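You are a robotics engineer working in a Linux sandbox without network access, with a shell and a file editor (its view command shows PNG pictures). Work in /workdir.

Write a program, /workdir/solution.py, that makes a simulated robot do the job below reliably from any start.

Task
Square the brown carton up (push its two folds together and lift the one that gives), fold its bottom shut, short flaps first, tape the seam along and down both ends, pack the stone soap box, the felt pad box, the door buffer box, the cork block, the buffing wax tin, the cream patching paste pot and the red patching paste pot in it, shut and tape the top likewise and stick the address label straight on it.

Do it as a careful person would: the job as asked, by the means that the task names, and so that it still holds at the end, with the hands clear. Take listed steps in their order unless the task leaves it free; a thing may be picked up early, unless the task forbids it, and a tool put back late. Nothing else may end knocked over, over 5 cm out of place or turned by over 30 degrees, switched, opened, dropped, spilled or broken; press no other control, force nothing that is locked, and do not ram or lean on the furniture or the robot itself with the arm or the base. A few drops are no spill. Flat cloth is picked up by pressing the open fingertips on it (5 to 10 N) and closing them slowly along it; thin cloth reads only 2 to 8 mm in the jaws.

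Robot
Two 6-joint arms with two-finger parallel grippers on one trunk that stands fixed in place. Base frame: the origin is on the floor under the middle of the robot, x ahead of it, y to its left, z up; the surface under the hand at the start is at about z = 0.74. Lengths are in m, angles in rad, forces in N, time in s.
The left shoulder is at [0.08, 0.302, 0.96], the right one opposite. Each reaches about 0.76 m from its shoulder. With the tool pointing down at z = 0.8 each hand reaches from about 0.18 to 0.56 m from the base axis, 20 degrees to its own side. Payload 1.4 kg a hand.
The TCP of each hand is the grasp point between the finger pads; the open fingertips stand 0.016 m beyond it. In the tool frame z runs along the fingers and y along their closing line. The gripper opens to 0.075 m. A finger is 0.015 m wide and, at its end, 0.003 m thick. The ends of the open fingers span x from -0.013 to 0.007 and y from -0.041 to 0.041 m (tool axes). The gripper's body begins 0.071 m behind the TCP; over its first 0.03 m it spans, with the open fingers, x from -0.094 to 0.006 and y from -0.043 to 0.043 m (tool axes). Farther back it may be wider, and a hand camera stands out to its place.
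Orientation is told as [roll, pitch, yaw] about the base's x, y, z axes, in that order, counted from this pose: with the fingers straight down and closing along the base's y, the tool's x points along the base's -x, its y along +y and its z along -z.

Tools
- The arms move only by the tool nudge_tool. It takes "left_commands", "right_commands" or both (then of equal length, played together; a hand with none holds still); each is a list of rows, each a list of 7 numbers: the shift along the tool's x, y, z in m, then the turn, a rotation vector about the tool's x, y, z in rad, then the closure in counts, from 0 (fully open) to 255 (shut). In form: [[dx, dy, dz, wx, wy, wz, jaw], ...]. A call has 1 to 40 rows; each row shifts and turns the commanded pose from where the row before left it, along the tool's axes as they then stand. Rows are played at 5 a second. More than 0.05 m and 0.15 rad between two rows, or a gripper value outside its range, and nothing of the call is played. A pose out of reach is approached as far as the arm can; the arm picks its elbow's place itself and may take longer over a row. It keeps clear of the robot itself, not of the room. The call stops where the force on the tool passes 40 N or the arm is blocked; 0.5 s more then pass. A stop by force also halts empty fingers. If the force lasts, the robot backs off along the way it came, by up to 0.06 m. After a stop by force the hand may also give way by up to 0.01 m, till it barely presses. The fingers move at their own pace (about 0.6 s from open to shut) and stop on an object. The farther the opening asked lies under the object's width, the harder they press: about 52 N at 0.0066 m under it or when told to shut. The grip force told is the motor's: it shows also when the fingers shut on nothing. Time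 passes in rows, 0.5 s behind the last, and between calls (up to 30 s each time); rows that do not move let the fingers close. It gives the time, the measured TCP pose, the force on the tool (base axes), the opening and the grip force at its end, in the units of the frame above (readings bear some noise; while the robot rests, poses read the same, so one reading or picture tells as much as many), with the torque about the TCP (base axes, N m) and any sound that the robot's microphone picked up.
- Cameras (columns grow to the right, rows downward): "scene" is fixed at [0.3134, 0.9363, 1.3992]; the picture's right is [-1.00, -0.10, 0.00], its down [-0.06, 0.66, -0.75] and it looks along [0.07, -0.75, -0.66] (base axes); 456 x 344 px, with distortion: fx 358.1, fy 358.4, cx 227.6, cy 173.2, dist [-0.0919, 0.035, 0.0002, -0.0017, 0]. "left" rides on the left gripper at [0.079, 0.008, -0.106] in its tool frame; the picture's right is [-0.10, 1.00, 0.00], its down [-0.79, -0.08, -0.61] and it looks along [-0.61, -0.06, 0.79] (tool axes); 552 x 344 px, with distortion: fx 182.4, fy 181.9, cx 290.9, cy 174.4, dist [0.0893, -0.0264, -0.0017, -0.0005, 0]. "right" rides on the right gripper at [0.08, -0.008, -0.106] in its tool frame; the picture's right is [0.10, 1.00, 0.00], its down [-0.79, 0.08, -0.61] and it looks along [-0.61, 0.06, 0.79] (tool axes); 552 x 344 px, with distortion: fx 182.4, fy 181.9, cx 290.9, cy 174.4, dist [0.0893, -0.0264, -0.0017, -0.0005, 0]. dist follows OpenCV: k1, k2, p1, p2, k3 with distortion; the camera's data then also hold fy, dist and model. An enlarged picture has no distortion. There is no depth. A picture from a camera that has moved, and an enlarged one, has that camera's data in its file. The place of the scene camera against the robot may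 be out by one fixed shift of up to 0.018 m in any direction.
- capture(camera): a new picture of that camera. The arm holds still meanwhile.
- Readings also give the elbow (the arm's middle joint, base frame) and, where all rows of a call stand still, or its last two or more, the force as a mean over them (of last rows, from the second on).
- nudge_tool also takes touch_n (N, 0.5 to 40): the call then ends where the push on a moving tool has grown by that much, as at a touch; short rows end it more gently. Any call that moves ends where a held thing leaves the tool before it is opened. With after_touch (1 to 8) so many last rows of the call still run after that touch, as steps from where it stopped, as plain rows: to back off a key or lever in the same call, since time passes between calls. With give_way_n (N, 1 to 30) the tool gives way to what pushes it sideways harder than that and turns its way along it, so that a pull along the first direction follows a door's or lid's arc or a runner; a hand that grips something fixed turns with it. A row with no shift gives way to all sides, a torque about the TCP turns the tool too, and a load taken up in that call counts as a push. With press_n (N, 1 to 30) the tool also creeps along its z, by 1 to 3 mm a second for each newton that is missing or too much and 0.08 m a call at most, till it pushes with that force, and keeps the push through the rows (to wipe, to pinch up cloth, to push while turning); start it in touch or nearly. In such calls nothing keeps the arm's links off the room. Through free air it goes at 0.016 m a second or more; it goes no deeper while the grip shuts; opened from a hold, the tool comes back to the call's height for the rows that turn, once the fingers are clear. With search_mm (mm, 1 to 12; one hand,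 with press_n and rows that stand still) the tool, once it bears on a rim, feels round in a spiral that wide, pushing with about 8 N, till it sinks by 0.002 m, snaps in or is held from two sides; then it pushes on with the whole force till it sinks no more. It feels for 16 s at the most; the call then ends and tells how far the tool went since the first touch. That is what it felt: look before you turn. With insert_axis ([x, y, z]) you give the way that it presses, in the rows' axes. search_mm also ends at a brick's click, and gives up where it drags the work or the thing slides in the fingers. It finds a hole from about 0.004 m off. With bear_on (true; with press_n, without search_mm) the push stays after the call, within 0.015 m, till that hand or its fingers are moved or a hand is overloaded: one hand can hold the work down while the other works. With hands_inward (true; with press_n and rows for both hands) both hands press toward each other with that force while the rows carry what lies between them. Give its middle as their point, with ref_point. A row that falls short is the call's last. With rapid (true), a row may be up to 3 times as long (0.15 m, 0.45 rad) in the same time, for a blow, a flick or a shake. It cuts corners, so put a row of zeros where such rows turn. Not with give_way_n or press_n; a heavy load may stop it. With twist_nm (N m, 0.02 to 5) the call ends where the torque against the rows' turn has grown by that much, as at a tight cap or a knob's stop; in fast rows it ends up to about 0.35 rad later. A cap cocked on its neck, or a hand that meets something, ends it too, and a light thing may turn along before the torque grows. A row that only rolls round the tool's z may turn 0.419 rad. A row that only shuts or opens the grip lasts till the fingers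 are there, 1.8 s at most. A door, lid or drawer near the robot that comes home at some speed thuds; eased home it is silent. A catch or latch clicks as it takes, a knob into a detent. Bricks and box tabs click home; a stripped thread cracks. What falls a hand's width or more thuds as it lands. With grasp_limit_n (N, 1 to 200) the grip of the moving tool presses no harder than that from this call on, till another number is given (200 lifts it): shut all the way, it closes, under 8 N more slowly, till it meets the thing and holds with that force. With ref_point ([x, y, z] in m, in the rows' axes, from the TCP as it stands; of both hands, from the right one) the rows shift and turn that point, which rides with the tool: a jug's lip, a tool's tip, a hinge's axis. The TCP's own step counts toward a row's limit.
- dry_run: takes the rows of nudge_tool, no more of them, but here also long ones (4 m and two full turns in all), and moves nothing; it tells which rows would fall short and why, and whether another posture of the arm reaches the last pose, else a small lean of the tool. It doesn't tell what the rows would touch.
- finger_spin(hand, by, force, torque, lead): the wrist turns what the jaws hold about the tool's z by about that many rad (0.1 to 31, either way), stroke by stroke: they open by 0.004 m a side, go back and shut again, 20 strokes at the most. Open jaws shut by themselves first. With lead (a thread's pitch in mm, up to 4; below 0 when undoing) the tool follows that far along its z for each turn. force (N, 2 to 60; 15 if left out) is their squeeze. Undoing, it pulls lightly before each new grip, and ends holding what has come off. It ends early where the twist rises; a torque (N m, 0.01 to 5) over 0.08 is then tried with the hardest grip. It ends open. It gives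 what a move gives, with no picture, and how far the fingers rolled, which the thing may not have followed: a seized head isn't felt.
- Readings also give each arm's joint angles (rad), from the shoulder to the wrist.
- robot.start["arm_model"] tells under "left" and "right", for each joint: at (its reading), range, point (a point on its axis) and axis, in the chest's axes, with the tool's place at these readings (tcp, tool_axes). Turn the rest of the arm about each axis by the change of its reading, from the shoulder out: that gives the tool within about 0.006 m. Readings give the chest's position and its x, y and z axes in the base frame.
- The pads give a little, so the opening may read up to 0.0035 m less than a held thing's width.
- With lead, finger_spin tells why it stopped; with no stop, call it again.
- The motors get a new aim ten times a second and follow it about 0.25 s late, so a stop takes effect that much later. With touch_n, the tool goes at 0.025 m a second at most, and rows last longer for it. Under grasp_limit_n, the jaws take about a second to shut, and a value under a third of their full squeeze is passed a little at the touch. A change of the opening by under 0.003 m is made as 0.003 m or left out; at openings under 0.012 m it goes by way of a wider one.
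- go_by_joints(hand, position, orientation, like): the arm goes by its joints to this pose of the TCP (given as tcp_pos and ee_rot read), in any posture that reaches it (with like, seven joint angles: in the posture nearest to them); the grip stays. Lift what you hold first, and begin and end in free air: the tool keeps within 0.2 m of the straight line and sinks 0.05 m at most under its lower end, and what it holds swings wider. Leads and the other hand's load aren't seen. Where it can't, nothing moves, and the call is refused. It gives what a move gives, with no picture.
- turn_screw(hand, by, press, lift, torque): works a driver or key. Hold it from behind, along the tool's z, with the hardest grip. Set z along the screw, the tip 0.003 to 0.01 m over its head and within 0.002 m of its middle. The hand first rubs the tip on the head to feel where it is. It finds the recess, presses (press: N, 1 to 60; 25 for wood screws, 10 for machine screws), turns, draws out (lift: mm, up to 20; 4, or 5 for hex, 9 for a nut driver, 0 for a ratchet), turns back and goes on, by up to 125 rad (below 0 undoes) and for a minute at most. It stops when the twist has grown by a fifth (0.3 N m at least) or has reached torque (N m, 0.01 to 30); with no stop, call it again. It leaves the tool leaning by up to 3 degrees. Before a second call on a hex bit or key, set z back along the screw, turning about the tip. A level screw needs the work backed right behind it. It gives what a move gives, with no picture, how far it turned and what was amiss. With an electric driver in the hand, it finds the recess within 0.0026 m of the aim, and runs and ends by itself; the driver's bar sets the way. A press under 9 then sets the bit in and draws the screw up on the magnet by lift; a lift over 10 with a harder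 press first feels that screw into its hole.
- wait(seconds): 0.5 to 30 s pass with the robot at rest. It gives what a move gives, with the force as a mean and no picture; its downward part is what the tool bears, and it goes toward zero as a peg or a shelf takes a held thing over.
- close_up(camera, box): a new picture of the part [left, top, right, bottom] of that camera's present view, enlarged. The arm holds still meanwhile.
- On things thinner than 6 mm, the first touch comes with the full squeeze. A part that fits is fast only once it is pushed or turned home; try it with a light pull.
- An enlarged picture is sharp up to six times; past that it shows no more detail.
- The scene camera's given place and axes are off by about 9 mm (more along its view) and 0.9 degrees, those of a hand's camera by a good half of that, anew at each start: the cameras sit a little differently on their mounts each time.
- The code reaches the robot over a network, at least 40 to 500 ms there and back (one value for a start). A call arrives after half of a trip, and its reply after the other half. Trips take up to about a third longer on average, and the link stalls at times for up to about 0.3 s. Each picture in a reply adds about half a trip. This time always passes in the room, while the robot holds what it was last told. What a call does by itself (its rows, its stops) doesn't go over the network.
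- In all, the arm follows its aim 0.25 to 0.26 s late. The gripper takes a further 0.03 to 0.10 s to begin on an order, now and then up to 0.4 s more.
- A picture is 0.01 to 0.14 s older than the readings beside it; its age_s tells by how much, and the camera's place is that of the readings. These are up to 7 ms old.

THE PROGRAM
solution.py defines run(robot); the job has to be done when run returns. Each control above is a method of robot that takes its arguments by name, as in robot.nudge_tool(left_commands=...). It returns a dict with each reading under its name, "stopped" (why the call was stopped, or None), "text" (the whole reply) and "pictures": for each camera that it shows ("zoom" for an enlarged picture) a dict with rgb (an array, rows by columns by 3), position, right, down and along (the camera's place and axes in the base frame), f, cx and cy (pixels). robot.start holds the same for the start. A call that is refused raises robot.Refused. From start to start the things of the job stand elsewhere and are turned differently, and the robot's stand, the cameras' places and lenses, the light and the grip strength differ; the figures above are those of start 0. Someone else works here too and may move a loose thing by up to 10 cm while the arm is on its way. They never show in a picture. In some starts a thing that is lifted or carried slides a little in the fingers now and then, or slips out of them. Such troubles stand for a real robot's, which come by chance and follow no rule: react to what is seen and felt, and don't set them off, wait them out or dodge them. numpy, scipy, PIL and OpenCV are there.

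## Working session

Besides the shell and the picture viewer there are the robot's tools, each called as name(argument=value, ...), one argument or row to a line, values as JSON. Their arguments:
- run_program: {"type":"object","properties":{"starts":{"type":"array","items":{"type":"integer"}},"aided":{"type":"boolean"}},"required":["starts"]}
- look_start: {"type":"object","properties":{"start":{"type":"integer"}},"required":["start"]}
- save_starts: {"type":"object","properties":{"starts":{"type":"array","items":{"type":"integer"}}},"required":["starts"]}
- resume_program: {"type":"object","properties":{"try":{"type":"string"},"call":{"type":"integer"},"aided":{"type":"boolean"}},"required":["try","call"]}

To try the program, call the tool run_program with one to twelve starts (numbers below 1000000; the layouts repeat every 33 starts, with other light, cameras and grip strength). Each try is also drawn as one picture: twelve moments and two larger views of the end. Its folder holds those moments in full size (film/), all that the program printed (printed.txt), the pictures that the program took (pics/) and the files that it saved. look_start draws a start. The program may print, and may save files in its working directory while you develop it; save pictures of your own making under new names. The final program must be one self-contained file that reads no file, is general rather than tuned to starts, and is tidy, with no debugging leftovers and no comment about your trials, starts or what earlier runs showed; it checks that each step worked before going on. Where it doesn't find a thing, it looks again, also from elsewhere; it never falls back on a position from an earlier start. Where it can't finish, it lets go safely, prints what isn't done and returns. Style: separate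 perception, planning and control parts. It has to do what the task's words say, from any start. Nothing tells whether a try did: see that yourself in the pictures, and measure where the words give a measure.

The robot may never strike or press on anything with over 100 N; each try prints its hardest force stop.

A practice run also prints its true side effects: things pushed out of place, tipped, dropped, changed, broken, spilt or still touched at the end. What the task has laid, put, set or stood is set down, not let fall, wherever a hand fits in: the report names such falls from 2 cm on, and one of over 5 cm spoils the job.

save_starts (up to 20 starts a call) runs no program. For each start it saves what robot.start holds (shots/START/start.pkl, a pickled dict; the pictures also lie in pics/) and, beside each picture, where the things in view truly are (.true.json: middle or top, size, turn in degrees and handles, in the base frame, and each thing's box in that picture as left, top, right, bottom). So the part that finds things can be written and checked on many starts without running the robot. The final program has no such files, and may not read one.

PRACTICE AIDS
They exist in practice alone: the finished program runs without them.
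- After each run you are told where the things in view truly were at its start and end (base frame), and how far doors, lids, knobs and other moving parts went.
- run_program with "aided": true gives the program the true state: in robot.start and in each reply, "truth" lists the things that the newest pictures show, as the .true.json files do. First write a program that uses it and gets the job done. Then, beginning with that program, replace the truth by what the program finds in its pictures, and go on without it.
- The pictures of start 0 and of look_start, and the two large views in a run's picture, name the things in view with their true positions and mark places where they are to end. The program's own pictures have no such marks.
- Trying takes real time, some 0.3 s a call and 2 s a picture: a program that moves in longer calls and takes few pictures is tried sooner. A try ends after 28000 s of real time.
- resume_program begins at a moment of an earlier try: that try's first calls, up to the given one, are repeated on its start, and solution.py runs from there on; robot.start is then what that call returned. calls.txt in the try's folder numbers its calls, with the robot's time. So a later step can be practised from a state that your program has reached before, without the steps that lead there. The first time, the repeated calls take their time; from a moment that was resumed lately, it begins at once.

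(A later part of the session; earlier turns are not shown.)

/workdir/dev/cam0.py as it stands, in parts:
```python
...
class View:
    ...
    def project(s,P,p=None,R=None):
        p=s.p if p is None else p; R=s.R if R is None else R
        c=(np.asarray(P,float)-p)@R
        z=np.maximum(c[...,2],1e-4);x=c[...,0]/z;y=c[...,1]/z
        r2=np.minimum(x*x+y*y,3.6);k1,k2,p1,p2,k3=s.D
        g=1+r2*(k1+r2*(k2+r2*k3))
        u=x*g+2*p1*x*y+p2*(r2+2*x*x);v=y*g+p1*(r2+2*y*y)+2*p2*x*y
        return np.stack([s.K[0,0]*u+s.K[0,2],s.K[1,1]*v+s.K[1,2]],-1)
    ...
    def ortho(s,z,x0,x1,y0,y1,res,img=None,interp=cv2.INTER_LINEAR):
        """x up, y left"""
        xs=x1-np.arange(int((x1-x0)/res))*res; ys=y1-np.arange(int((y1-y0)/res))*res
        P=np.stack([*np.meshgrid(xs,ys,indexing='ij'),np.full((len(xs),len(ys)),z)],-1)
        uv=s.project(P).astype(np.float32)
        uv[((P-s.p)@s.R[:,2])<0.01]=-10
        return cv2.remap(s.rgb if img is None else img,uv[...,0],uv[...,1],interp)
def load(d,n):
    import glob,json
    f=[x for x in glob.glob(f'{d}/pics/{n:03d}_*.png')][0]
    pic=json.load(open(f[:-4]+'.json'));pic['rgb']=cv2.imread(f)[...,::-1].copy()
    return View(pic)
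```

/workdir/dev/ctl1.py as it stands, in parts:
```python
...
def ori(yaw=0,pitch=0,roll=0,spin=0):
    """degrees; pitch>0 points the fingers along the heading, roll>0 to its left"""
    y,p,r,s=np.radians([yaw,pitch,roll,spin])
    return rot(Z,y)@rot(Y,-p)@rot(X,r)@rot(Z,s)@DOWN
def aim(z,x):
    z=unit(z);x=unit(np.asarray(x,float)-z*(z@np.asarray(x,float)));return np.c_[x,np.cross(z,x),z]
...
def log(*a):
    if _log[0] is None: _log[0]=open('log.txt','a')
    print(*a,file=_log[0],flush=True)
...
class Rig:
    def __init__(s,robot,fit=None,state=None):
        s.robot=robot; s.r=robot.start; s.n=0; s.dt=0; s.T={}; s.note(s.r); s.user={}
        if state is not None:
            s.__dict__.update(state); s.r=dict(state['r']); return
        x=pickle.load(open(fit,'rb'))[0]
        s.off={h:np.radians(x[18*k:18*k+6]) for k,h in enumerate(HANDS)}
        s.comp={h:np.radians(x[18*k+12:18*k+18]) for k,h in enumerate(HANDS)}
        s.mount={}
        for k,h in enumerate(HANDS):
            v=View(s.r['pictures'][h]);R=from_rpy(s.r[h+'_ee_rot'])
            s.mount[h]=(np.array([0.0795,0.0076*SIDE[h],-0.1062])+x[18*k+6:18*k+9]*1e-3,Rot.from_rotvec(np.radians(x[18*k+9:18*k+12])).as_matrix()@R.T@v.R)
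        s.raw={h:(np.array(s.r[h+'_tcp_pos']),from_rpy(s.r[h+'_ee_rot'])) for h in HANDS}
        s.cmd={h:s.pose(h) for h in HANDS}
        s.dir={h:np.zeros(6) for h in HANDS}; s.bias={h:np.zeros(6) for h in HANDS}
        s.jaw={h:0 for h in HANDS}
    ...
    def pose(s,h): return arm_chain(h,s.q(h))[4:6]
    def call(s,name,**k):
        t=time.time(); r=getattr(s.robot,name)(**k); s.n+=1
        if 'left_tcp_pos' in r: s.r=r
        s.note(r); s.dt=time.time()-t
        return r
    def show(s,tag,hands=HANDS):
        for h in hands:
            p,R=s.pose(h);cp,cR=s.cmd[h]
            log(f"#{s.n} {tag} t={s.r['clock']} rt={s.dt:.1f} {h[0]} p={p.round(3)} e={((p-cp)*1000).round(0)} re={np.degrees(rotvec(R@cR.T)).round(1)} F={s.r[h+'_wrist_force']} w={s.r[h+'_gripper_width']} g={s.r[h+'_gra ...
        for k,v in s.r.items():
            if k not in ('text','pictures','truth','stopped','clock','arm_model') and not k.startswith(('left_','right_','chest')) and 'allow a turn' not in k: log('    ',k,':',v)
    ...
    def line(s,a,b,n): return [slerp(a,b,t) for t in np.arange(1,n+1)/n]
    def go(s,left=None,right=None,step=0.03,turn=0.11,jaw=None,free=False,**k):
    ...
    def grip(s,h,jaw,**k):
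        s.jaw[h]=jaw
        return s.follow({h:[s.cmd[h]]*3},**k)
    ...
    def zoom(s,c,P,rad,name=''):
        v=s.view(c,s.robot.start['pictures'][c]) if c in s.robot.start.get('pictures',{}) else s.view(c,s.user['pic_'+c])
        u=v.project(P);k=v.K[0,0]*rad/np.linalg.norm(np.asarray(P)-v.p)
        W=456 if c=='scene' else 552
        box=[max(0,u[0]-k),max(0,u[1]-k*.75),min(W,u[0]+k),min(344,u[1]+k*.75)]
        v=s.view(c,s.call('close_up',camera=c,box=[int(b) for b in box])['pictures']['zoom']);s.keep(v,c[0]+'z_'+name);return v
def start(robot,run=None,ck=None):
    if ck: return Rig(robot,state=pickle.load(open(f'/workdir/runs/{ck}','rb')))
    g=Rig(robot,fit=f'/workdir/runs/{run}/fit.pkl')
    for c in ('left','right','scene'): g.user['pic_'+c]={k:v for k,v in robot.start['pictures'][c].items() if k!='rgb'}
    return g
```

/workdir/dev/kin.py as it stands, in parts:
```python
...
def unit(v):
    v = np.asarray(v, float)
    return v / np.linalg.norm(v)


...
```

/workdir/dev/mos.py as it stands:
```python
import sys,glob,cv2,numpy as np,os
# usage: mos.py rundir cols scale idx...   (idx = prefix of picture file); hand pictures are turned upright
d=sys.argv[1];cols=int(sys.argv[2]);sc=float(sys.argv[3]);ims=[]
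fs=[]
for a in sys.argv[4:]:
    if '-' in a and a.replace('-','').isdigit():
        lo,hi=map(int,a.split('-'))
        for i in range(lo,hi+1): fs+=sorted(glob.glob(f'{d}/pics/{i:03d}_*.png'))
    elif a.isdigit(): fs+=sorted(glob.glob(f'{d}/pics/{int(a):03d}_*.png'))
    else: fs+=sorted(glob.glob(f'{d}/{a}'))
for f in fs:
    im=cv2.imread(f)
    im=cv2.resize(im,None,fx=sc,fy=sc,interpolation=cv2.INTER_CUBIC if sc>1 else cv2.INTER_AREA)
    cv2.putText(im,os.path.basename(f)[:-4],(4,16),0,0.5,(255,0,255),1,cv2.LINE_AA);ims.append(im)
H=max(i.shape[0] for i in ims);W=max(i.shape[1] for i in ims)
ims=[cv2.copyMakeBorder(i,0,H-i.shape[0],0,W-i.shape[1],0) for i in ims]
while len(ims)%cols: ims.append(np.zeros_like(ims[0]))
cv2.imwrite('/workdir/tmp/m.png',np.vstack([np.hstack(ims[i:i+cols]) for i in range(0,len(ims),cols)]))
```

```bash
cd /workdir; cut -c1-170 runs/006_start9/log.txt; python3 dev/mos.py runs/006_start9 3 1.1 'v/*.png'
```

```text
#3 above t=6.7 rt=1.5 l p=[0.514 0.097 0.851] e=[-1.  1. -2.] re=[0.2 0.8 0.1] F=[-5.2, -0.1, 0.1] w=0.0 g=39.5
#3 above t=6.7 rt=1.5 r p=[ 0.459 -0.307  0.863] e=[-0. -0.  2.] re=[-0.5 -0.1 -0.1] F=[-6.8, 4.0, -0.3] w=0.0253 g=0.1
#6 near t=10.3 rt=1.8 l p=[0.516 0.096 0.767] e=[ 0.  0. -1.] re=[-0.1 -0.1 -0.2] F=[-5.4, 1.2, 1.7] w=0.0 g=39.3
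#6 near t=10.3 rt=1.8 r p=[ 0.462 -0.304  0.789] e=[ 2.  2. 12.] re=[ 1.5 -0.7 -0. ] F=[-0.8, -2.8, 13.3] w=0.0244 g=0.1
#10 z0.008 t=11.8 rt=1.8 l p=[0.516 0.096 0.762] e=[-0.  0.  1.] re=[-0.1  0.  -0.1] F=[-4.7, 1.1, 2.7] w=0.0 g=39.3
#10 z0.008 t=11.8 rt=1.8 r p=[ 0.462 -0.304  0.788] e=[ 2.  2. 19.] re=[ 1.8 -0.9 -0.1] F=[-2.9, -1.2, 15.2] w=0.0244 g=0.2
#11 z0.004 t=12.9 rt=2.1 l p=[0.517 0.096 0.761] e=[2. 0. 4.] re=[-0.2 -0.4 -0.1] F=[-3.3, -0.8, 2.7] w=0.0 g=38.6
#11 z0.004 t=12.9 rt=2.1 r p=[ 0.462 -0.304  0.788] e=[ 3.  2. 23.] re=[ 1.8 -0.9 -0.2] F=[-6.6, 0.4, 16.5] w=0.0244 g=0.1
#12 z0 t=13.9 rt=1.3 l p=[0.518 0.096 0.759] e=[2. 0. 5.] re=[-0.2 -0.5 -0.1] F=[-3.9, 0.5, 2.8] w=0.0 g=39.0
#12 z0 t=13.9 rt=1.3 r p=[ 0.462 -0.304  0.788] e=[ 3.  2. 27.] re=[ 2.2 -1.  -0.2] F=[-9.8, 0.5, 19.7] w=0.0242 g=0.1
#13 z-0.004 t=14.9 rt=1.8 l p=[0.517 0.096 0.758] e=[2. 0. 9.] re=[-0.5 -0.3 -0. ] F=[-5.7, 1.0, 4.6] w=0.0 g=39.3
#13 z-0.004 t=14.9 rt=1.8 r p=[ 0.467 -0.303  0.788] e=[ 8.  3. 31.] re=[ 3.2 -2.2 -0.3] F=[-8.1, 1.1, 19.1] w=0.0239 g=0.0
#14 z-0.008 t=15.9 rt=1.8 l p=[0.518 0.096 0.758] e=[ 2. -0. 13.] re=[-1.2 -0.1  0.1] F=[-10.4, 2.2, 5.5] w=0.0 g=38.3
#14 z-0.008 t=15.9 rt=1.8 r p=[ 0.467 -0.303  0.788] e=[ 8.  3. 34.] re=[ 3.2 -2.2 -0.4] F=[-8.1, 0.3, 19.9] w=0.0239 g=0.0
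#15 d0.27 t=17.3 rt=2.5 l p=[0.517 0.096 0.758] e=[ 2. -0. 13.] re=[-1.4 -0.   0.1] F=[-10.1, 0.8, 5.8] w=0.0 g=39.5
#15 d0.27 t=17.3 rt=2.5 r p=[ 0.476 -0.3    0.787] e=[15. -2. 28.] re=[ 2.8 -4.4 -0.7] F=[0.4, -3.7, 14.4] w=0.0242 g=0.1
   carton  lbf=0 ltf=0 lw=2 rbf=-0 rtf=-0 rw=2 ([0.498, -0.03, 0.742], -98.0, 0)
#16 d0.262 t=18.8 rt=3.2 l p=[0.517 0.095 0.758] e=[ 2. -0. 13.] re=[-1.4  0.   0.1] F=[-10.3, 1.3, 5.5] w=0.0 g=39.4
#16 d0.262 t=18.8 rt=3.2 r p=[ 0.482 -0.296  0.785] e=[21. -5. 26.] re=[ 2.3 -5.8 -0.9] F=[0.3, -5.9, 13.3] w=0.0244 g=0.0
   carton  lbf=0 ltf=0 lw=2 rbf=-0 rtf=-0 rw=2 ([0.496, -0.027, 0.742], -96.0, 0)
#17 d0.255 t=20.0 rt=2.5 l p=[0.517 0.095 0.758] e=[ 1. -1. 13.] re=[-1.5  0.1  0.1] F=[-9.4, 1.7, 5.7] w=0.0 g=39.2
#17 d0.255 t=20.0 rt=2.5 r p=[ 0.487 -0.29   0.783] e=[25. -7. 25.] re=[ 1.9 -7.  -0.9] F=[-0.1, -4.7, 12.1] w=0.0246 g=0.0
   carton  lbf=0 ltf=0 lw=2 rtf=-0 rw=2 ([0.493, -0.024, 0.742], -95.0, 0)
#18 d0.25 t=21.2 rt=2.0 l p=[0.517 0.095 0.758] e=[ 1. -1. 13.] re=[-1.5  0.1  0.1] F=[-9.0, 1.8, 5.7] w=0.0 g=39.5
#18 d0.25 t=21.2 rt=2.0 r p=[ 0.488 -0.289  0.783] e=[ 25. -11.  25.] re=[ 1.9 -7.1 -1.3] F=[1.3, -6.6, 13.4] w=0.0244 g=0.1
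   carton  lbf=0 ltf=0 lw=2 rtf=-0 rw=2 ([0.493, -0.024, 0.742], -95.0, 0)
#21 a5 t=22.7 rt=2.1 l p=[0.517 0.095 0.758] e=[ 1. -1. 13.] re=[-1.5  0.1  0.1] F=[-9.8, 1.0, 6.1] w=0.0 g=38.7
#21 a5 t=22.7 rt=2.1 r p=[ 0.486 -0.287  0.783] e=[ 23. -11.   9.] re=[ 0.7 -6.7 -0.9] F=[3.6, -6.1, 6.6] w=0.0248 g=0.1
   carton  lbf=0 ltf=0 lw=2 rtf=-0 rw=2 ([0.492, -0.023, 0.742], -94.0, 0)
#22 a10 t=23.9 rt=2.5 l p=[0.517 0.095 0.758] e=[ 1. -1. 13.] re=[-1.5  0.1  0.1] F=[-9.0, 1.8, 5.9] w=0.0 g=39.4
#22 a10 t=23.9 rt=2.5 r p=[ 0.485 -0.284  0.783] e=[ 21. -10.  -3.] re=[-0.1 -6.  -0.5] F=[5.4, -5.3, 3.4] w=0.0251 g=0.0
   carton  lbf=0 ltf=0 lw=2 rbf=-0 rtf=-0 rw=2 ([0.491, -0.022, 0.742], -94.0, 0)
#23 a20 t=25.5 rt=2.3 l p=[0.517 0.095 0.758] e=[ 1. -1. 13.] re=[-1.6  0.2  0.1] F=[-9.3, 2.2, 6.3] w=0.0 g=39.4
#23 a20 t=25.5 rt=2.3 r p=[ 0.47  -0.269  0.789] e=[  6.  -0. -20.] re=[ 0.2 -1.1 -0. ] F=[6.6, -2.5, -2.4] w=0.0253 g=0.1
   carton  bw=178 lbf=0 ltf=0 lw=2 rbf=-0 rtf=-0 rw=2 ([0.49, -0.021, 0.742], -93.0, 0)
   carton  bw=178 lbf=0 ltf=0 lw=2 rbf=-0 rw=2 ([0.49, -0.021, 0.742], -93.0, 0)
#25 a35 t=27.5 rt=1.7 l p=[0.517 0.095 0.758] e=[ 1. -1. 13.] re=[-1.6  0.2  0.1] F=[-9.8, 0.8, 6.1] w=0.0 g=38.8
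#25 a35 t=27.5 rt=1.7 r p=[ 0.472 -0.254  0.822] e=[  6.  -2. -19.] re=[ 0.1 -0.8 -0.1] F=[-0.1, -0.9, -4.1] w=0.0253 g=0.0
   carton  bw=178 lbf=0 ltf=0 lw=2 rbf=-0 rw=2 ([0.49, -0.021, 0.742], -93.0, 0)
#26 a50 t=29.3 rt=1.7 l p=[0.517 0.096 0.758] e=[ 1. -0. 13.] re=[-1.7  0.2  0.1] F=[-9.0, 2.4, 6.6] w=0.0 g=39.2
#26 a50 t=29.3 rt=1.7 r p=[ 0.477 -0.228  0.847] e=[  7.  -1. -21.] re=[ 0.1 -0.7  0.3] F=[-0.1, 0.0, -3.3] w=0.0253 g=0.0
   carton  bw=178 lbf=0 ltf=0 lw=2 rbf=-0 rw=2 ([0.49, -0.021, 0.742], -93.0, 0)
   carton  bw=178 lbf=0 ltf=0 lw=2 rbf=-0 rw=2 ([0.49, -0.021, 0.742], -93.0, 0)
#28 a65 t=31.3 rt=2.8 l p=[0.517 0.095 0.758] e=[ 1. -0. 13.] re=[-1.7  0.3  0.1] F=[-8.2, 1.5, 5.2] w=0.0 g=38.9
#28 a65 t=31.3 rt=2.8 r p=[ 0.484 -0.199  0.867] e=[ 10.  -1. -20.] re=[-0.6 -1.6  0.2] F=[1.1, -0.5, -2.1] w=0.0253 g=0.0
   carton  bw=178 lbf=0 ltf=0 lw=2 rbf=-0 rw=2 ([0.49, -0.021, 0.742], -93.0, 0)
#29 a80 t=33.1 rt=2.6 l p=[0.517 0.095 0.758] e=[ 1. -1. 13.] re=[-1.8  0.2  0.1] F=[-8.6, 1.9, 6.6] w=0.0 g=39.7
#29 a80 t=33.1 rt=2.6 r p=[ 0.487 -0.166  0.876] e=[  8.  -2. -21.] re=[-0.8 -0.9  0.1] F=[0.3, -0.2, -2.4] w=0.0253 g=0.0
   carton  bw=178 ftf=0 lbf=0 ltf=0 lw=2 rbf=-0 rw=2 ([0.49, -0.021, 0.742], -93.0, 0)
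#30 a90 t=34.7 rt=2.5 l p=[0.517 0.095 0.758] e=[ 1. -1. 13.] re=[-1.8  0.3  0.1] F=[-8.1, 0.8, 5.0] w=0.0 g=38.8
#30 a90 t=34.7 rt=2.5 r p=[ 0.492 -0.142  0.879] e=[  9.  -2. -21.] re=[-0.8 -1.3  0.1] F=[-2.4, -0.6, -1.9] w=0.0253 g=0.0
   carton  bw=178 ftf=0 lbf=0 ltf=0 lw=2 rbf=-0 rw=2 ([0.49, -0.021, 0.742], -93.0, 0)
   carton  bbf=0 bw=178 ftf=0 lbf=0 ltf=0 lw=2 rw=2 ([0.49, -0.021, 0.742], -93.0, 0)
#32 a100 t=36.5 rt=1.6 l p=[0.517 0.095 0.758] e=[ 1. -1. 13.] re=[-1.8  0.3  0.1] F=[-7.4, 2.6, 6.0] w=0.0 g=38.8
#32 a100 t=36.5 rt=1.6 r p=[ 0.495 -0.118  0.882] e=[  9.  -2. -16.] re=[-0.7 -1.7 -0. ] F=[-6.8, -0.7, -0.1] w=0.0253 g=0.0
   carton  bbf=0 bw=178 fbf=0 ftf=0 lbf=0 ltf=0 lw=2 rw=2 ([0.49, -0.021, 0.742], -93.0, 0)
#33 away t=39.5 rt=3.3 l p=[0.517 0.095 0.758] e=[ 1. -1. 13.] re=[-1.9  0.3  0.1] F=[-7.5, 2.2, 5.6] w=0.0 g=39.5
#33 away t=39.5 rt=3.3 r p=[ 0.481 -0.219  0.896] e=[  9.  -4. -21.] re=[-1.5 -1.2  0.1] F=[-4.1, 1.0, -1.8] w=0.0253 g=0.0
   carton  bw=178 fbf=0 lbf=0 ltf=0 lw=2 rw=2 ([0.49, -0.021, 0.742], -93.0, 0)
   carton  bw=178 fbf=0 lbf=0 ltf=0 lw=2 rw=2 ([0.49, -0.021, 0.742], -93.0, 0)
```

View /workdir/tmp/m.png

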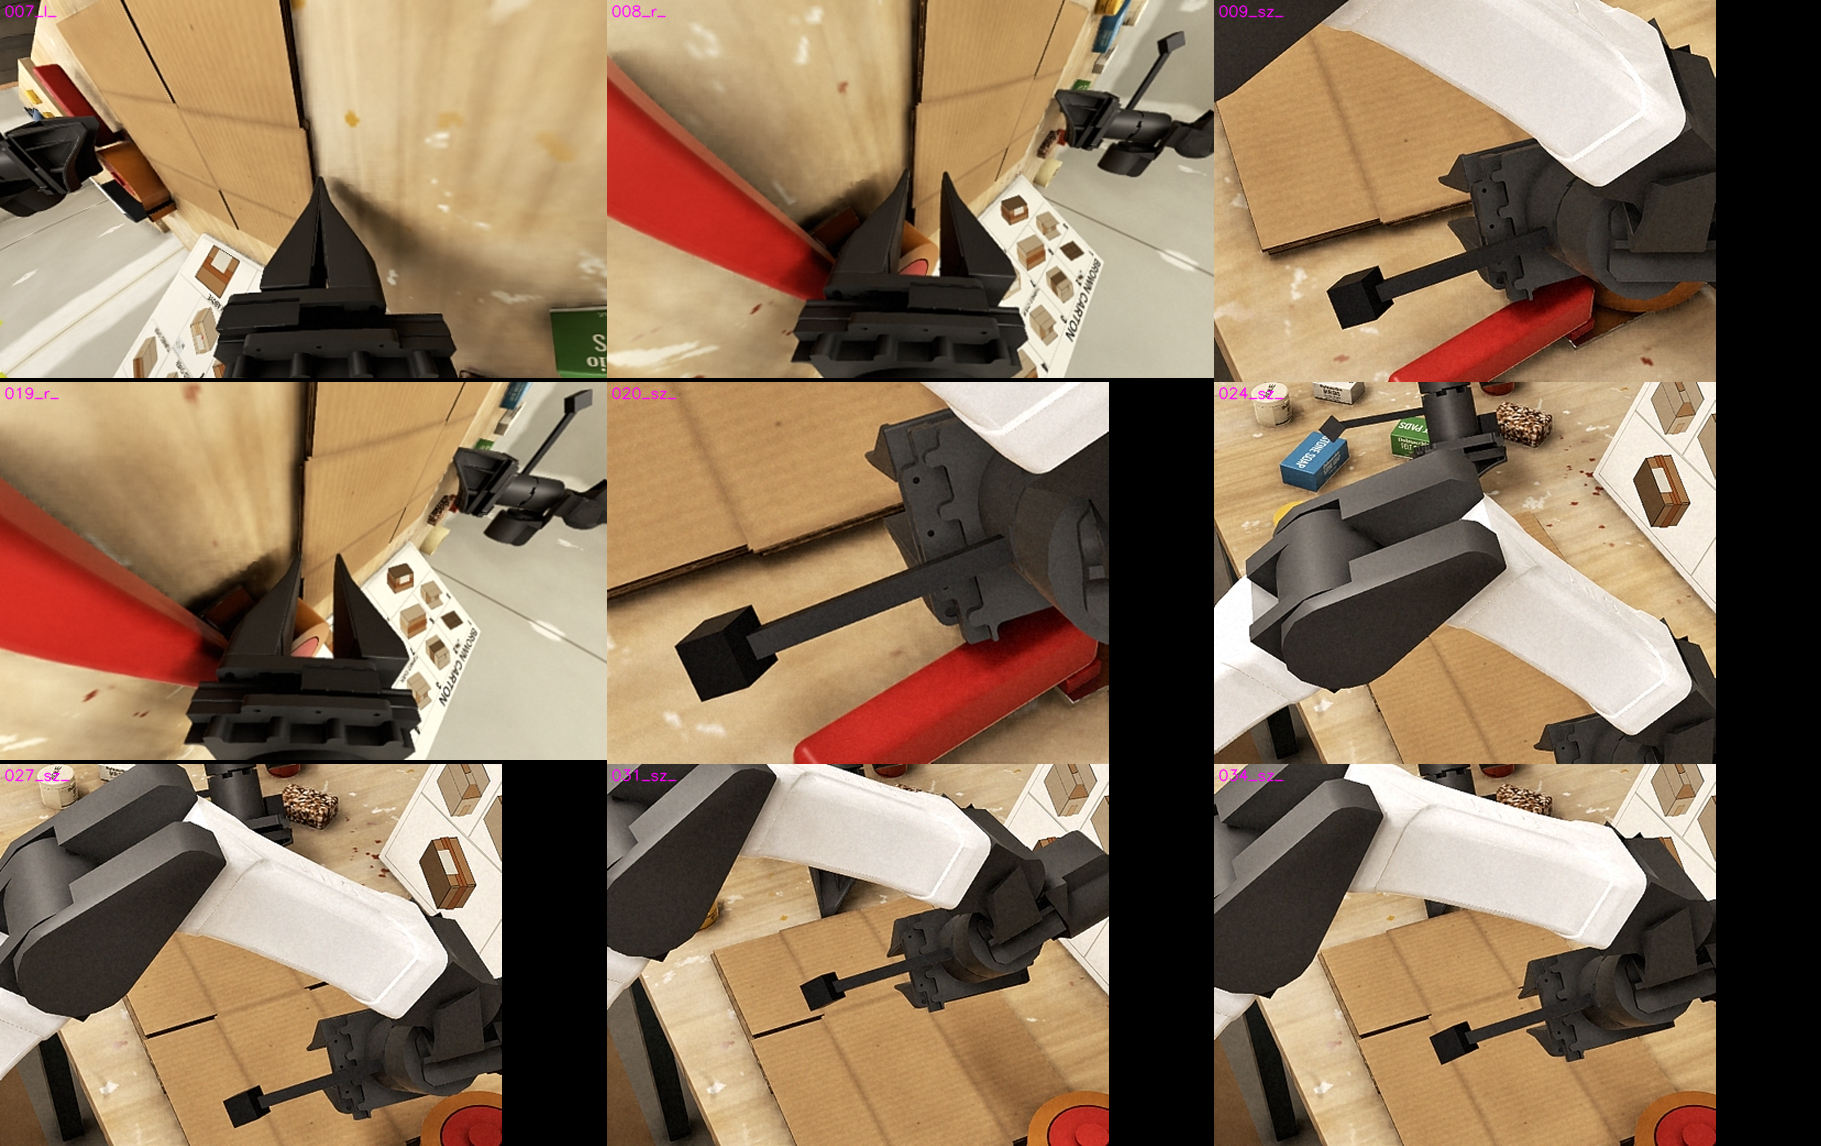

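```bash
cd /workdir/dev; python3 - <<'E'
import pickle,json
from cam0 import *
ims=[]
for s in range(33):
    d=pickle.load(open(f'../shots/{s}/start.pkl','rb'))
    v=View(d['pictures']['scene'])
    o=v.ortho(0.745,0.1,1.0,-0.75,0.85,0.0036)[...,::-1].copy()
    for x in (.2,.3,.5,.7): cv2.line(o,(0,int((1-x)/.0036)),(12,int((1-x)/.0036)),(255,0,255),1)
    for y in (-.3,0,.3): cv2.circle(o,(int((.85-y)/.0036),int((1-.4)/.0036)),2,(255,0,255),-1)
    cv2.putText(o,str(s),(5,20),0,0.7,(0,0,255),2)
    ims.append(o)
cv2.imwrite('../tmp/m.png',np.vstack([np.hstack(ims[i*4:i*4+4]) for i in range(4)]))
cv2.imwrite('../tmp/m2.png',np.vstack([np.hstack(ims[i*4:i*4+4]) for i in range(4,8)]))
E
```

```text
(no output)
```

View /workdir/tmp/m.png

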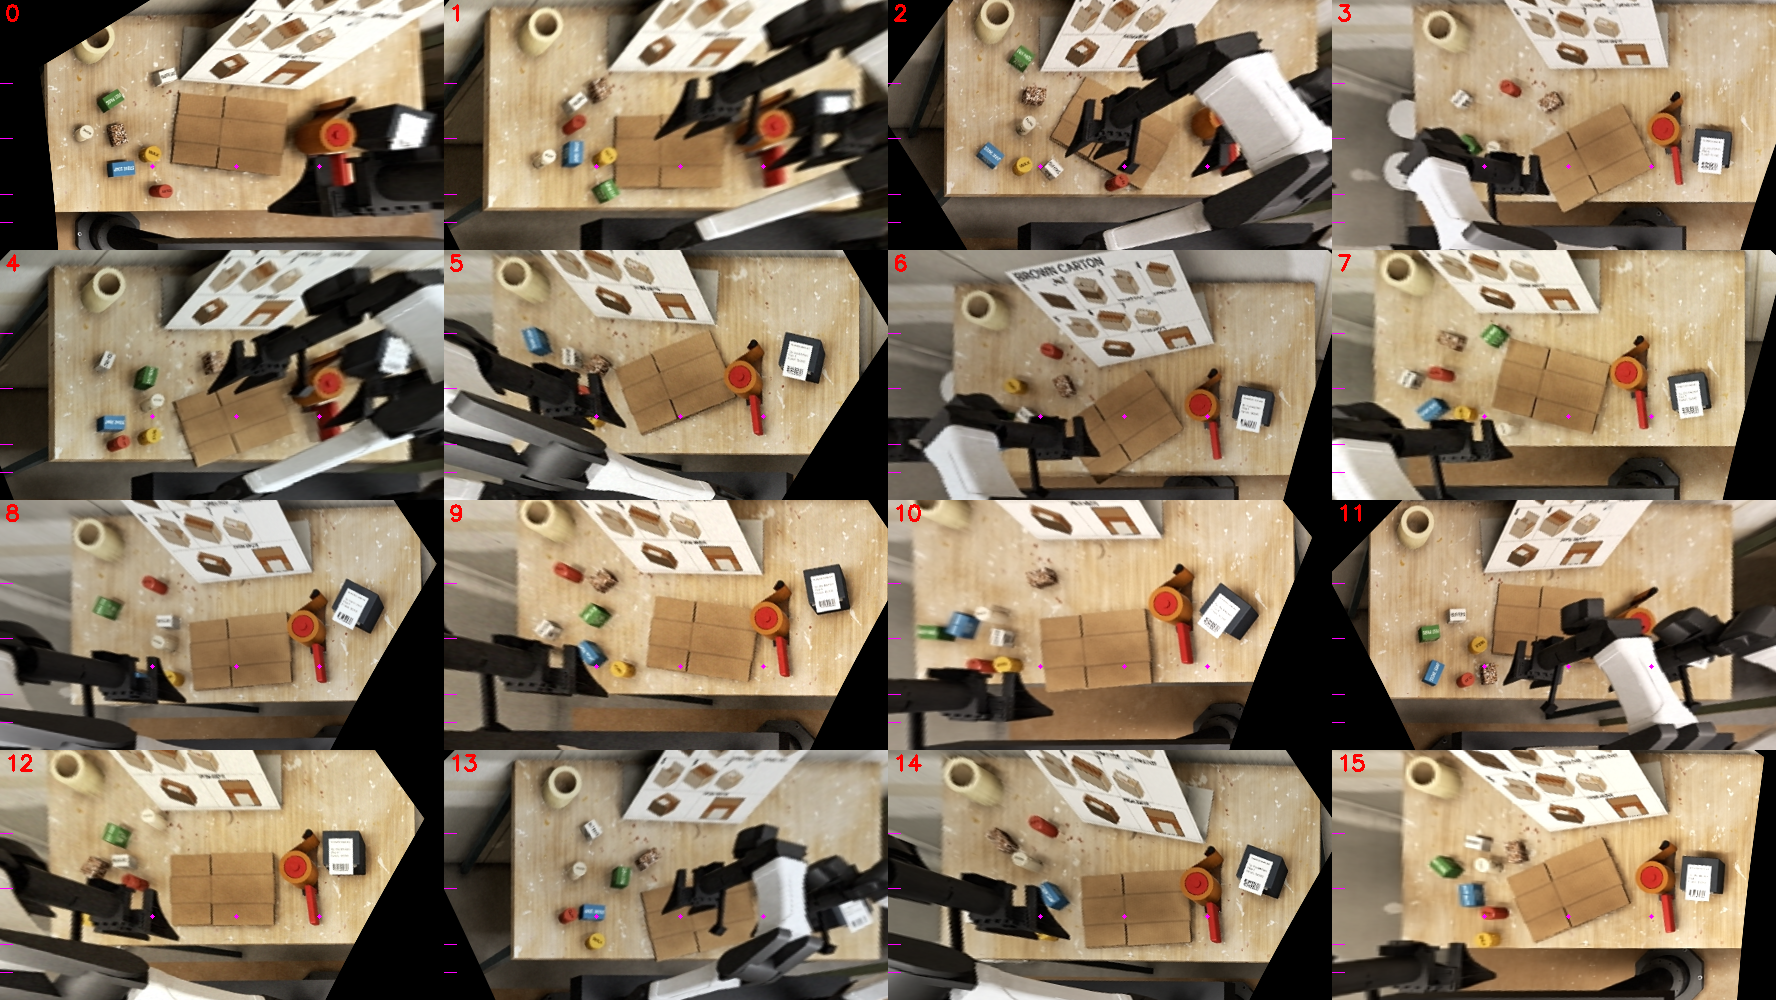

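View /workdir/tmp/m2.png

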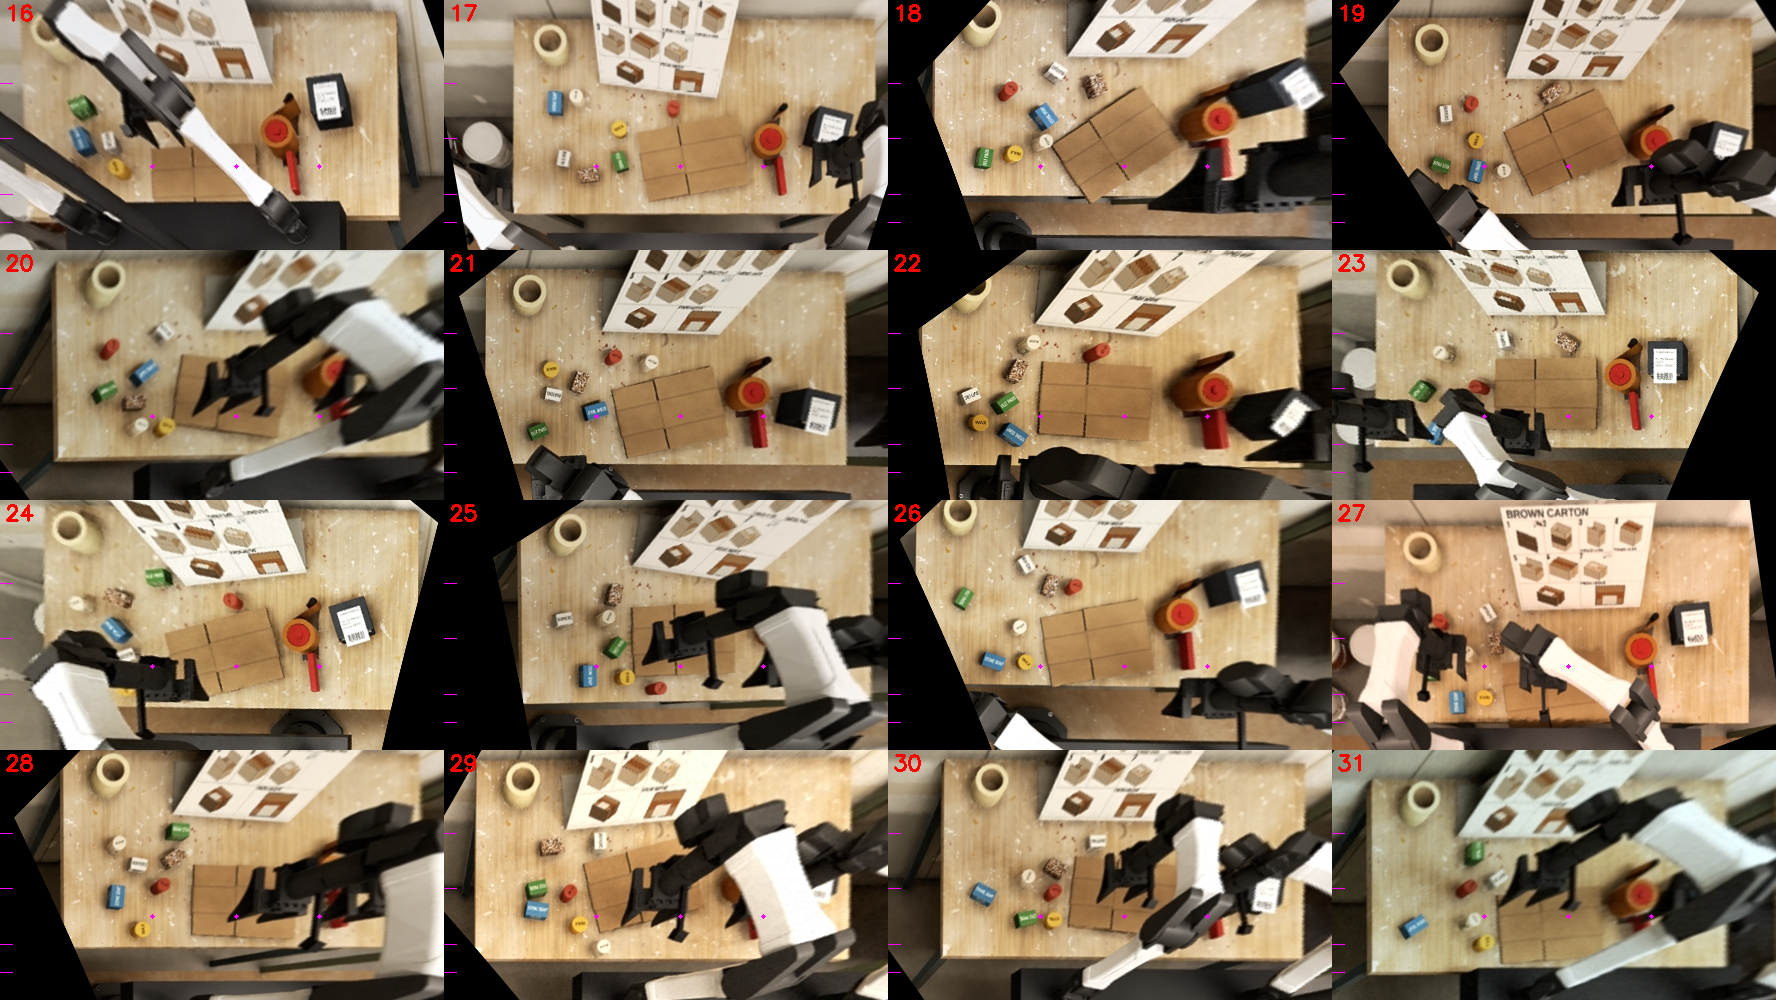

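```bash
cd /workdir; cat > solution.py <<'E'
import sys; sys.path.insert(0,'/workdir/dev')
from ctl1 import *
def run(robot):
    g=start(robot,'005_start9')
    cam=np.array(robot.start['pictures']['scene']['position'])
    g.go(right=([0.25,-0.5,0.9],ori(-40,10)),left=([.45,.4,1.0],ori(0,50)),free=True)
    p=np.array([0.62,0.2,1.0]);d=unit(p-cam-[.08,0,0]);z=unit([d[1],-d[0],0])
    R1=aim(z,np.cross(d,z));
    if R1[2,0]>0: R1=aim(z,-np.cross(d,z))
    R2=aim(z,d)
    g.go(left=(p,R1),free=True);g.show('a');g.zoom('scene',p-z*.07,.15,'side')
    g.go(left=(p,R2),free=True);g.show('a');g.zoom('scene',p-z*.07,.15,'front')
    g.grip('left',255);g.zoom('scene',p-z*.07,.15,'frontshut');g.zoom('scene',p-z*.03,.08,'frontshut')
    g.go(left=(p,R1),free=True);g.show('a');g.zoom('scene',p-z*.03,.08,'sideshut');g.zoom('scene',p-z*.15,.3,'sideshut')
E
```

```text
(no output)
```

run_program(
  starts=[9],
)

```text
start 9: the program ran to its end; ended at 20 s after 14 calls; force stops 0; side effects: none; picture: runs/007_start9/film.png
truly, at the start (base frame, m): brown carton middle [0.498, -0.03, 0.742], turned -98.0 degrees; stone soap box middle [0.429, 0.272, 0.754], turned -140.0 degrees; brown carton inside top [0.454, -0.024, 0.818], turned -98.0 degrees; felt pad box middle [0.559, 0.254, 0.756], turned 136.0 degrees; door buffer box middle [0.51, 0.42, 0.752], turned 135.0 degrees; cork block middle [0.682, 0.232, 0.753], turned 36.0 degrees; buffing wax tin middle [0.374, 0.162, 0.755], turned 38.0 degrees; patching paste pot middle [0.417, 0.404, 0.76], turned 57.0 degrees; patching paste pot middle [0.702, 0.341, 0.76], turned -101.0 degrees; address label middle [0.611, -0.557, 0.815], turned -79.0 degrees; brown carton front bottom flap middle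 [0.41, -0.018, 0.742], turned to 0.0 degrees (shut 90.0, open 0.0); brown carton back bottom flap middle [0.389, -0.166, 0.751], turned to 0.0 degrees (shut 90.0, open 0.0); brown carton left bottom flap middle [0.419, 0.016, 0.748], turned to 0.0 degrees (shut 90.0, open 0.0); brown carton back wall middle [0.477, -0.179, 0.751], turned to 178.0 degrees (shut 90.0, open 0.0); brown carton left wall middle [0.503, 0.005, 0.748], turned to 2.0 degrees (shut 90.0, open 0.0); brown carton right wall middle [0.472, -0.214, 0.744], turned to 2.0 degrees (shut 90.0, open 0.0)
truly, at the end (base frame, m): brown carton middle [0.498, -0.03, 0.742], turned -98.0 degrees; stone soap box middle [0.429, 0.272, 0.754], turned -140.0 degrees; brown carton inside top [0.454, -0.024, 0.818], turned -98.0 degrees; felt pad box middle [0.559, 0.254, 0.756], turned 136.0 degrees; door buffer box middle [0.51, 0.42, 0.752], turned 135.0 degrees; cork block middle [0.682, 0.232, 0.753], turned 36.0 degrees; buffing wax tin middle [0.374, 0.162, 0.755], turned 38.0 degrees; patching paste pot middle [0.417, 0.404, 0.76], turned 57.0 degrees; patching paste pot middle [0.702, 0.341, 0.76], turned -101.0 degrees; address label middle [0.611, -0.557, 0.815], turned -79.0 degrees; brown carton left top flap middle [0.587, -0.007, 0.748], turned to 0.0 degrees (shut 90.0, open 0.0); brown carton left wall middle [0.503, 0.005, 0.748], turned to 2.0 degrees (shut 90.0, open 0.0); red tape gun middle [0.504, -0.369, 0.769], turned 7.0 degrees; brown carton front top flap middle [0.586, -0.043, 0.742], turned to 0.0 degrees (shut 90.0, open 0.0); brown carton left bottom flap middle [0.419, 0.016, 0.748], turned to 0.0 degrees (shut 90.0, open 0.0); brown carton right bottom flap middle [0.388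, -0.202, 0.744], turned to -0.0 degrees (shut 90.0, open 0.0)
truly, parts that move: brown carton front bottom flap turns from 90 (shut) to 0 (open) degrees: 0 at the start, 0 to 0 on the way, 0 at the end; brown carton back bottom flap turns from 90 (shut) to 0 (open) degrees: 0 at the start, 0 to 0 on the way, 0 at the end; brown carton left bottom flap turns from 90 (shut) to 0 (open) degrees: 0 at the start, 0 to 0 on the way, 0 at the end; brown carton back wall turns from 90 (shut) to 0 (open) degrees: 178 at the start, 178 to 178 on the way, 178 at the end; brown carton left wall turns from 90 (shut) to 0 (open) degrees: 2 at the start, 2 to 2 on the way, 2 at the end; brown carton right wall turns from 90 (shut) to 0 (open) degrees: 2 at the start, 2 to 2 on the way, 2 at the end; brown carton left top flap turns from 90 (shut) to 0 (open) degrees: 0 at the start, 0 to 0 on the way, 0 at the end; brown carton front top flap turns from 90 (shut) to 0 (open) degrees: 0 at the start, 0 to 0 on the way, 0 at the end
```

```bash
cd /workdir/dev; python3 - <<'E'
import pickle,glob
from cam0 import *
d=sorted(glob.glob('../runs/*_start9'))[-1]
ims=[]
for f in sorted(glob.glob(d+'/v/*.pkl')):
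    v,P,T=pickle.load(open(f,'rb'));p,R=P['left']
    side='side' in f
    res=0.0005
    zs=np.arange(-0.25,0.04,res);ws=np.arange(-0.12,0.12,res)
    ax=R[:,0] if side else R[:,1]
    G=p+zs[None,:,None]*R[:,2]+ws[:,None,None]*ax
    if not side: G=G-0.03*R[:,0]
    uv=v.project(G).astype(np.float32)
    o=cv2.remap(v.rgb,uv[...,0],uv[...,1],cv2.INTER_CUBIC)[...,::-1]
    o=(255*(o/255.)**0.55).astype(np.uint8).copy()
    for z in np.arange(-0.24,0.04,0.02):
        for w in np.arange(-0.1,0.11,0.02):
            cv2.circle(o,(int(round((z+.25)/res)),int(round((w+.12)/res))),3 if abs(z)+abs(w)<1e-6 else 1,(0,0,255),-1)
    cv2.putText(o,f.split('/')[-1],(5,20),0,0.6,(255,0,255),1);ims.append(o)
cv2.imwrite('../tmp/m.png',np.vstack([np.hstack(ims[i*3:i*3+3]) for i in range(2)]))
E
```

```text
(no output)
```

View /workdir/tmp/m.png

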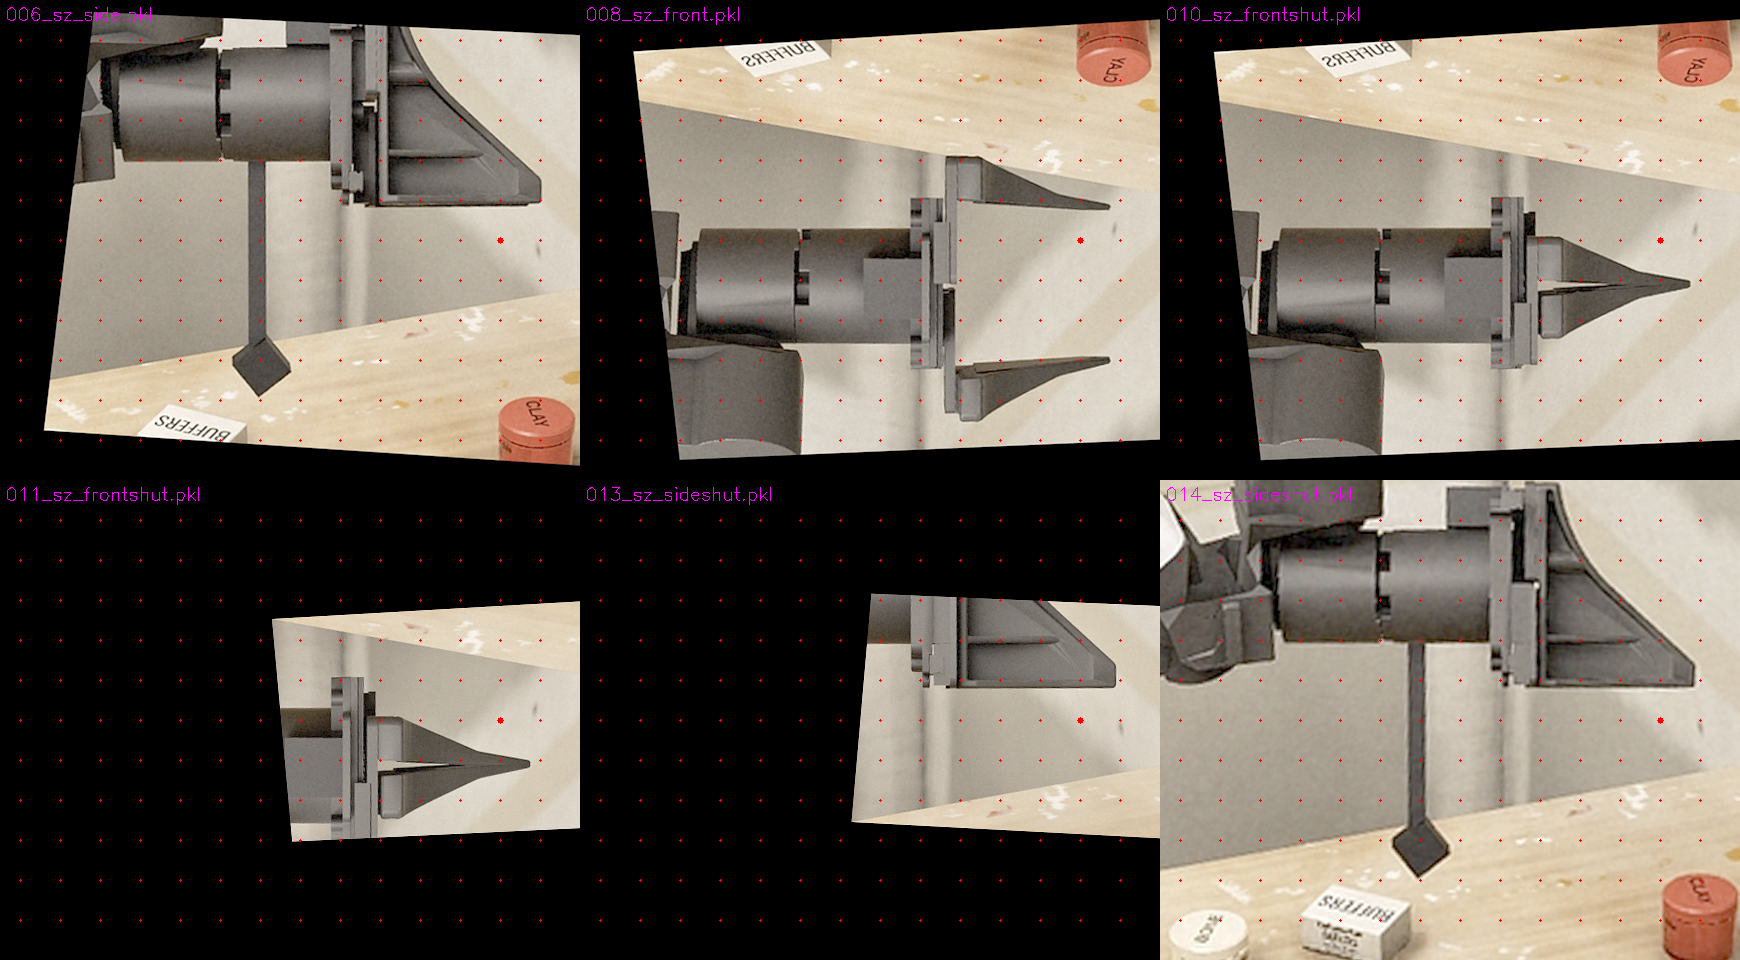

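```bash
cd /workdir/dev; python3 - <<'E'
import pickle,glob
from ctl1 import *
class Fake: pass
rb=Fake();rb.start=pickle.load(open('../shots/0/start.pkl','rb'))
g=Rig(rb,fit='../runs/005_start0/fit.pkl')
log_=pickle.load(open('../runs/004_start0/log.pkl','rb'))
caps=[e for e in log_ if e[1] in('capture','close_up')]
last=None;R_=[]
for e in log_:
    if 'left_tcp_pos' in e[3]: last=e[3]
    if e[1] in('capture','close_up'): R_.append(last)
nums=[5,6,29,30,33,34,36,37,39,42,43]
ims=[]
c=np.array([0.454,-0.219,0]);u=rot(Z,np.radians(7))@X;w=rot(Z,np.radians(7))@Y
for n,z in ((5,.784),(29,.794),(30,.743),(34,.794),(37,.794),(37,.744)):
    g.r=R_[nums.index(n)];v=load('../runs/004_start0',n)
    p,R=g.pose('right');v.p=p+R@g.mount['right'][0];v.R=R@g.mount['right'][1]
    res=0.0004;us=np.arange(0.18,-0.17,-res);ws=np.arange(0.07,-0.07,-res)
    G=c+Z*z+us[:,None,None]*u+ws[None,:,None]*w
    uv=v.project(G).astype(np.float32)
    o=cv2.remap(v.rgb,uv[...,0],uv[...,1],cv2.INTER_CUBIC)[...,::-1]
    o=(255*(o/255.)**0.6).astype(np.uint8).copy()
    for a in np.arange(-0.16,0.18,0.02):
        for b in np.arange(-0.06,0.07,0.02):
            cv2.circle(o,(int(round((.07-b)/res)),int(round((.18-a)/res))),3 if abs(a)+abs(b)<1e-6 else 1,(255,0,0),-1)
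    cv2.putText(o,f'{n} {z}',(5,20),0,0.6,(255,0,255),1);ims.append(o)
cv2.imwrite('../tmp/m.png',np.hstack([ims[0],ims[1],ims[2],ims[4],ims[5]]))
E
```

```text
(no output)
```

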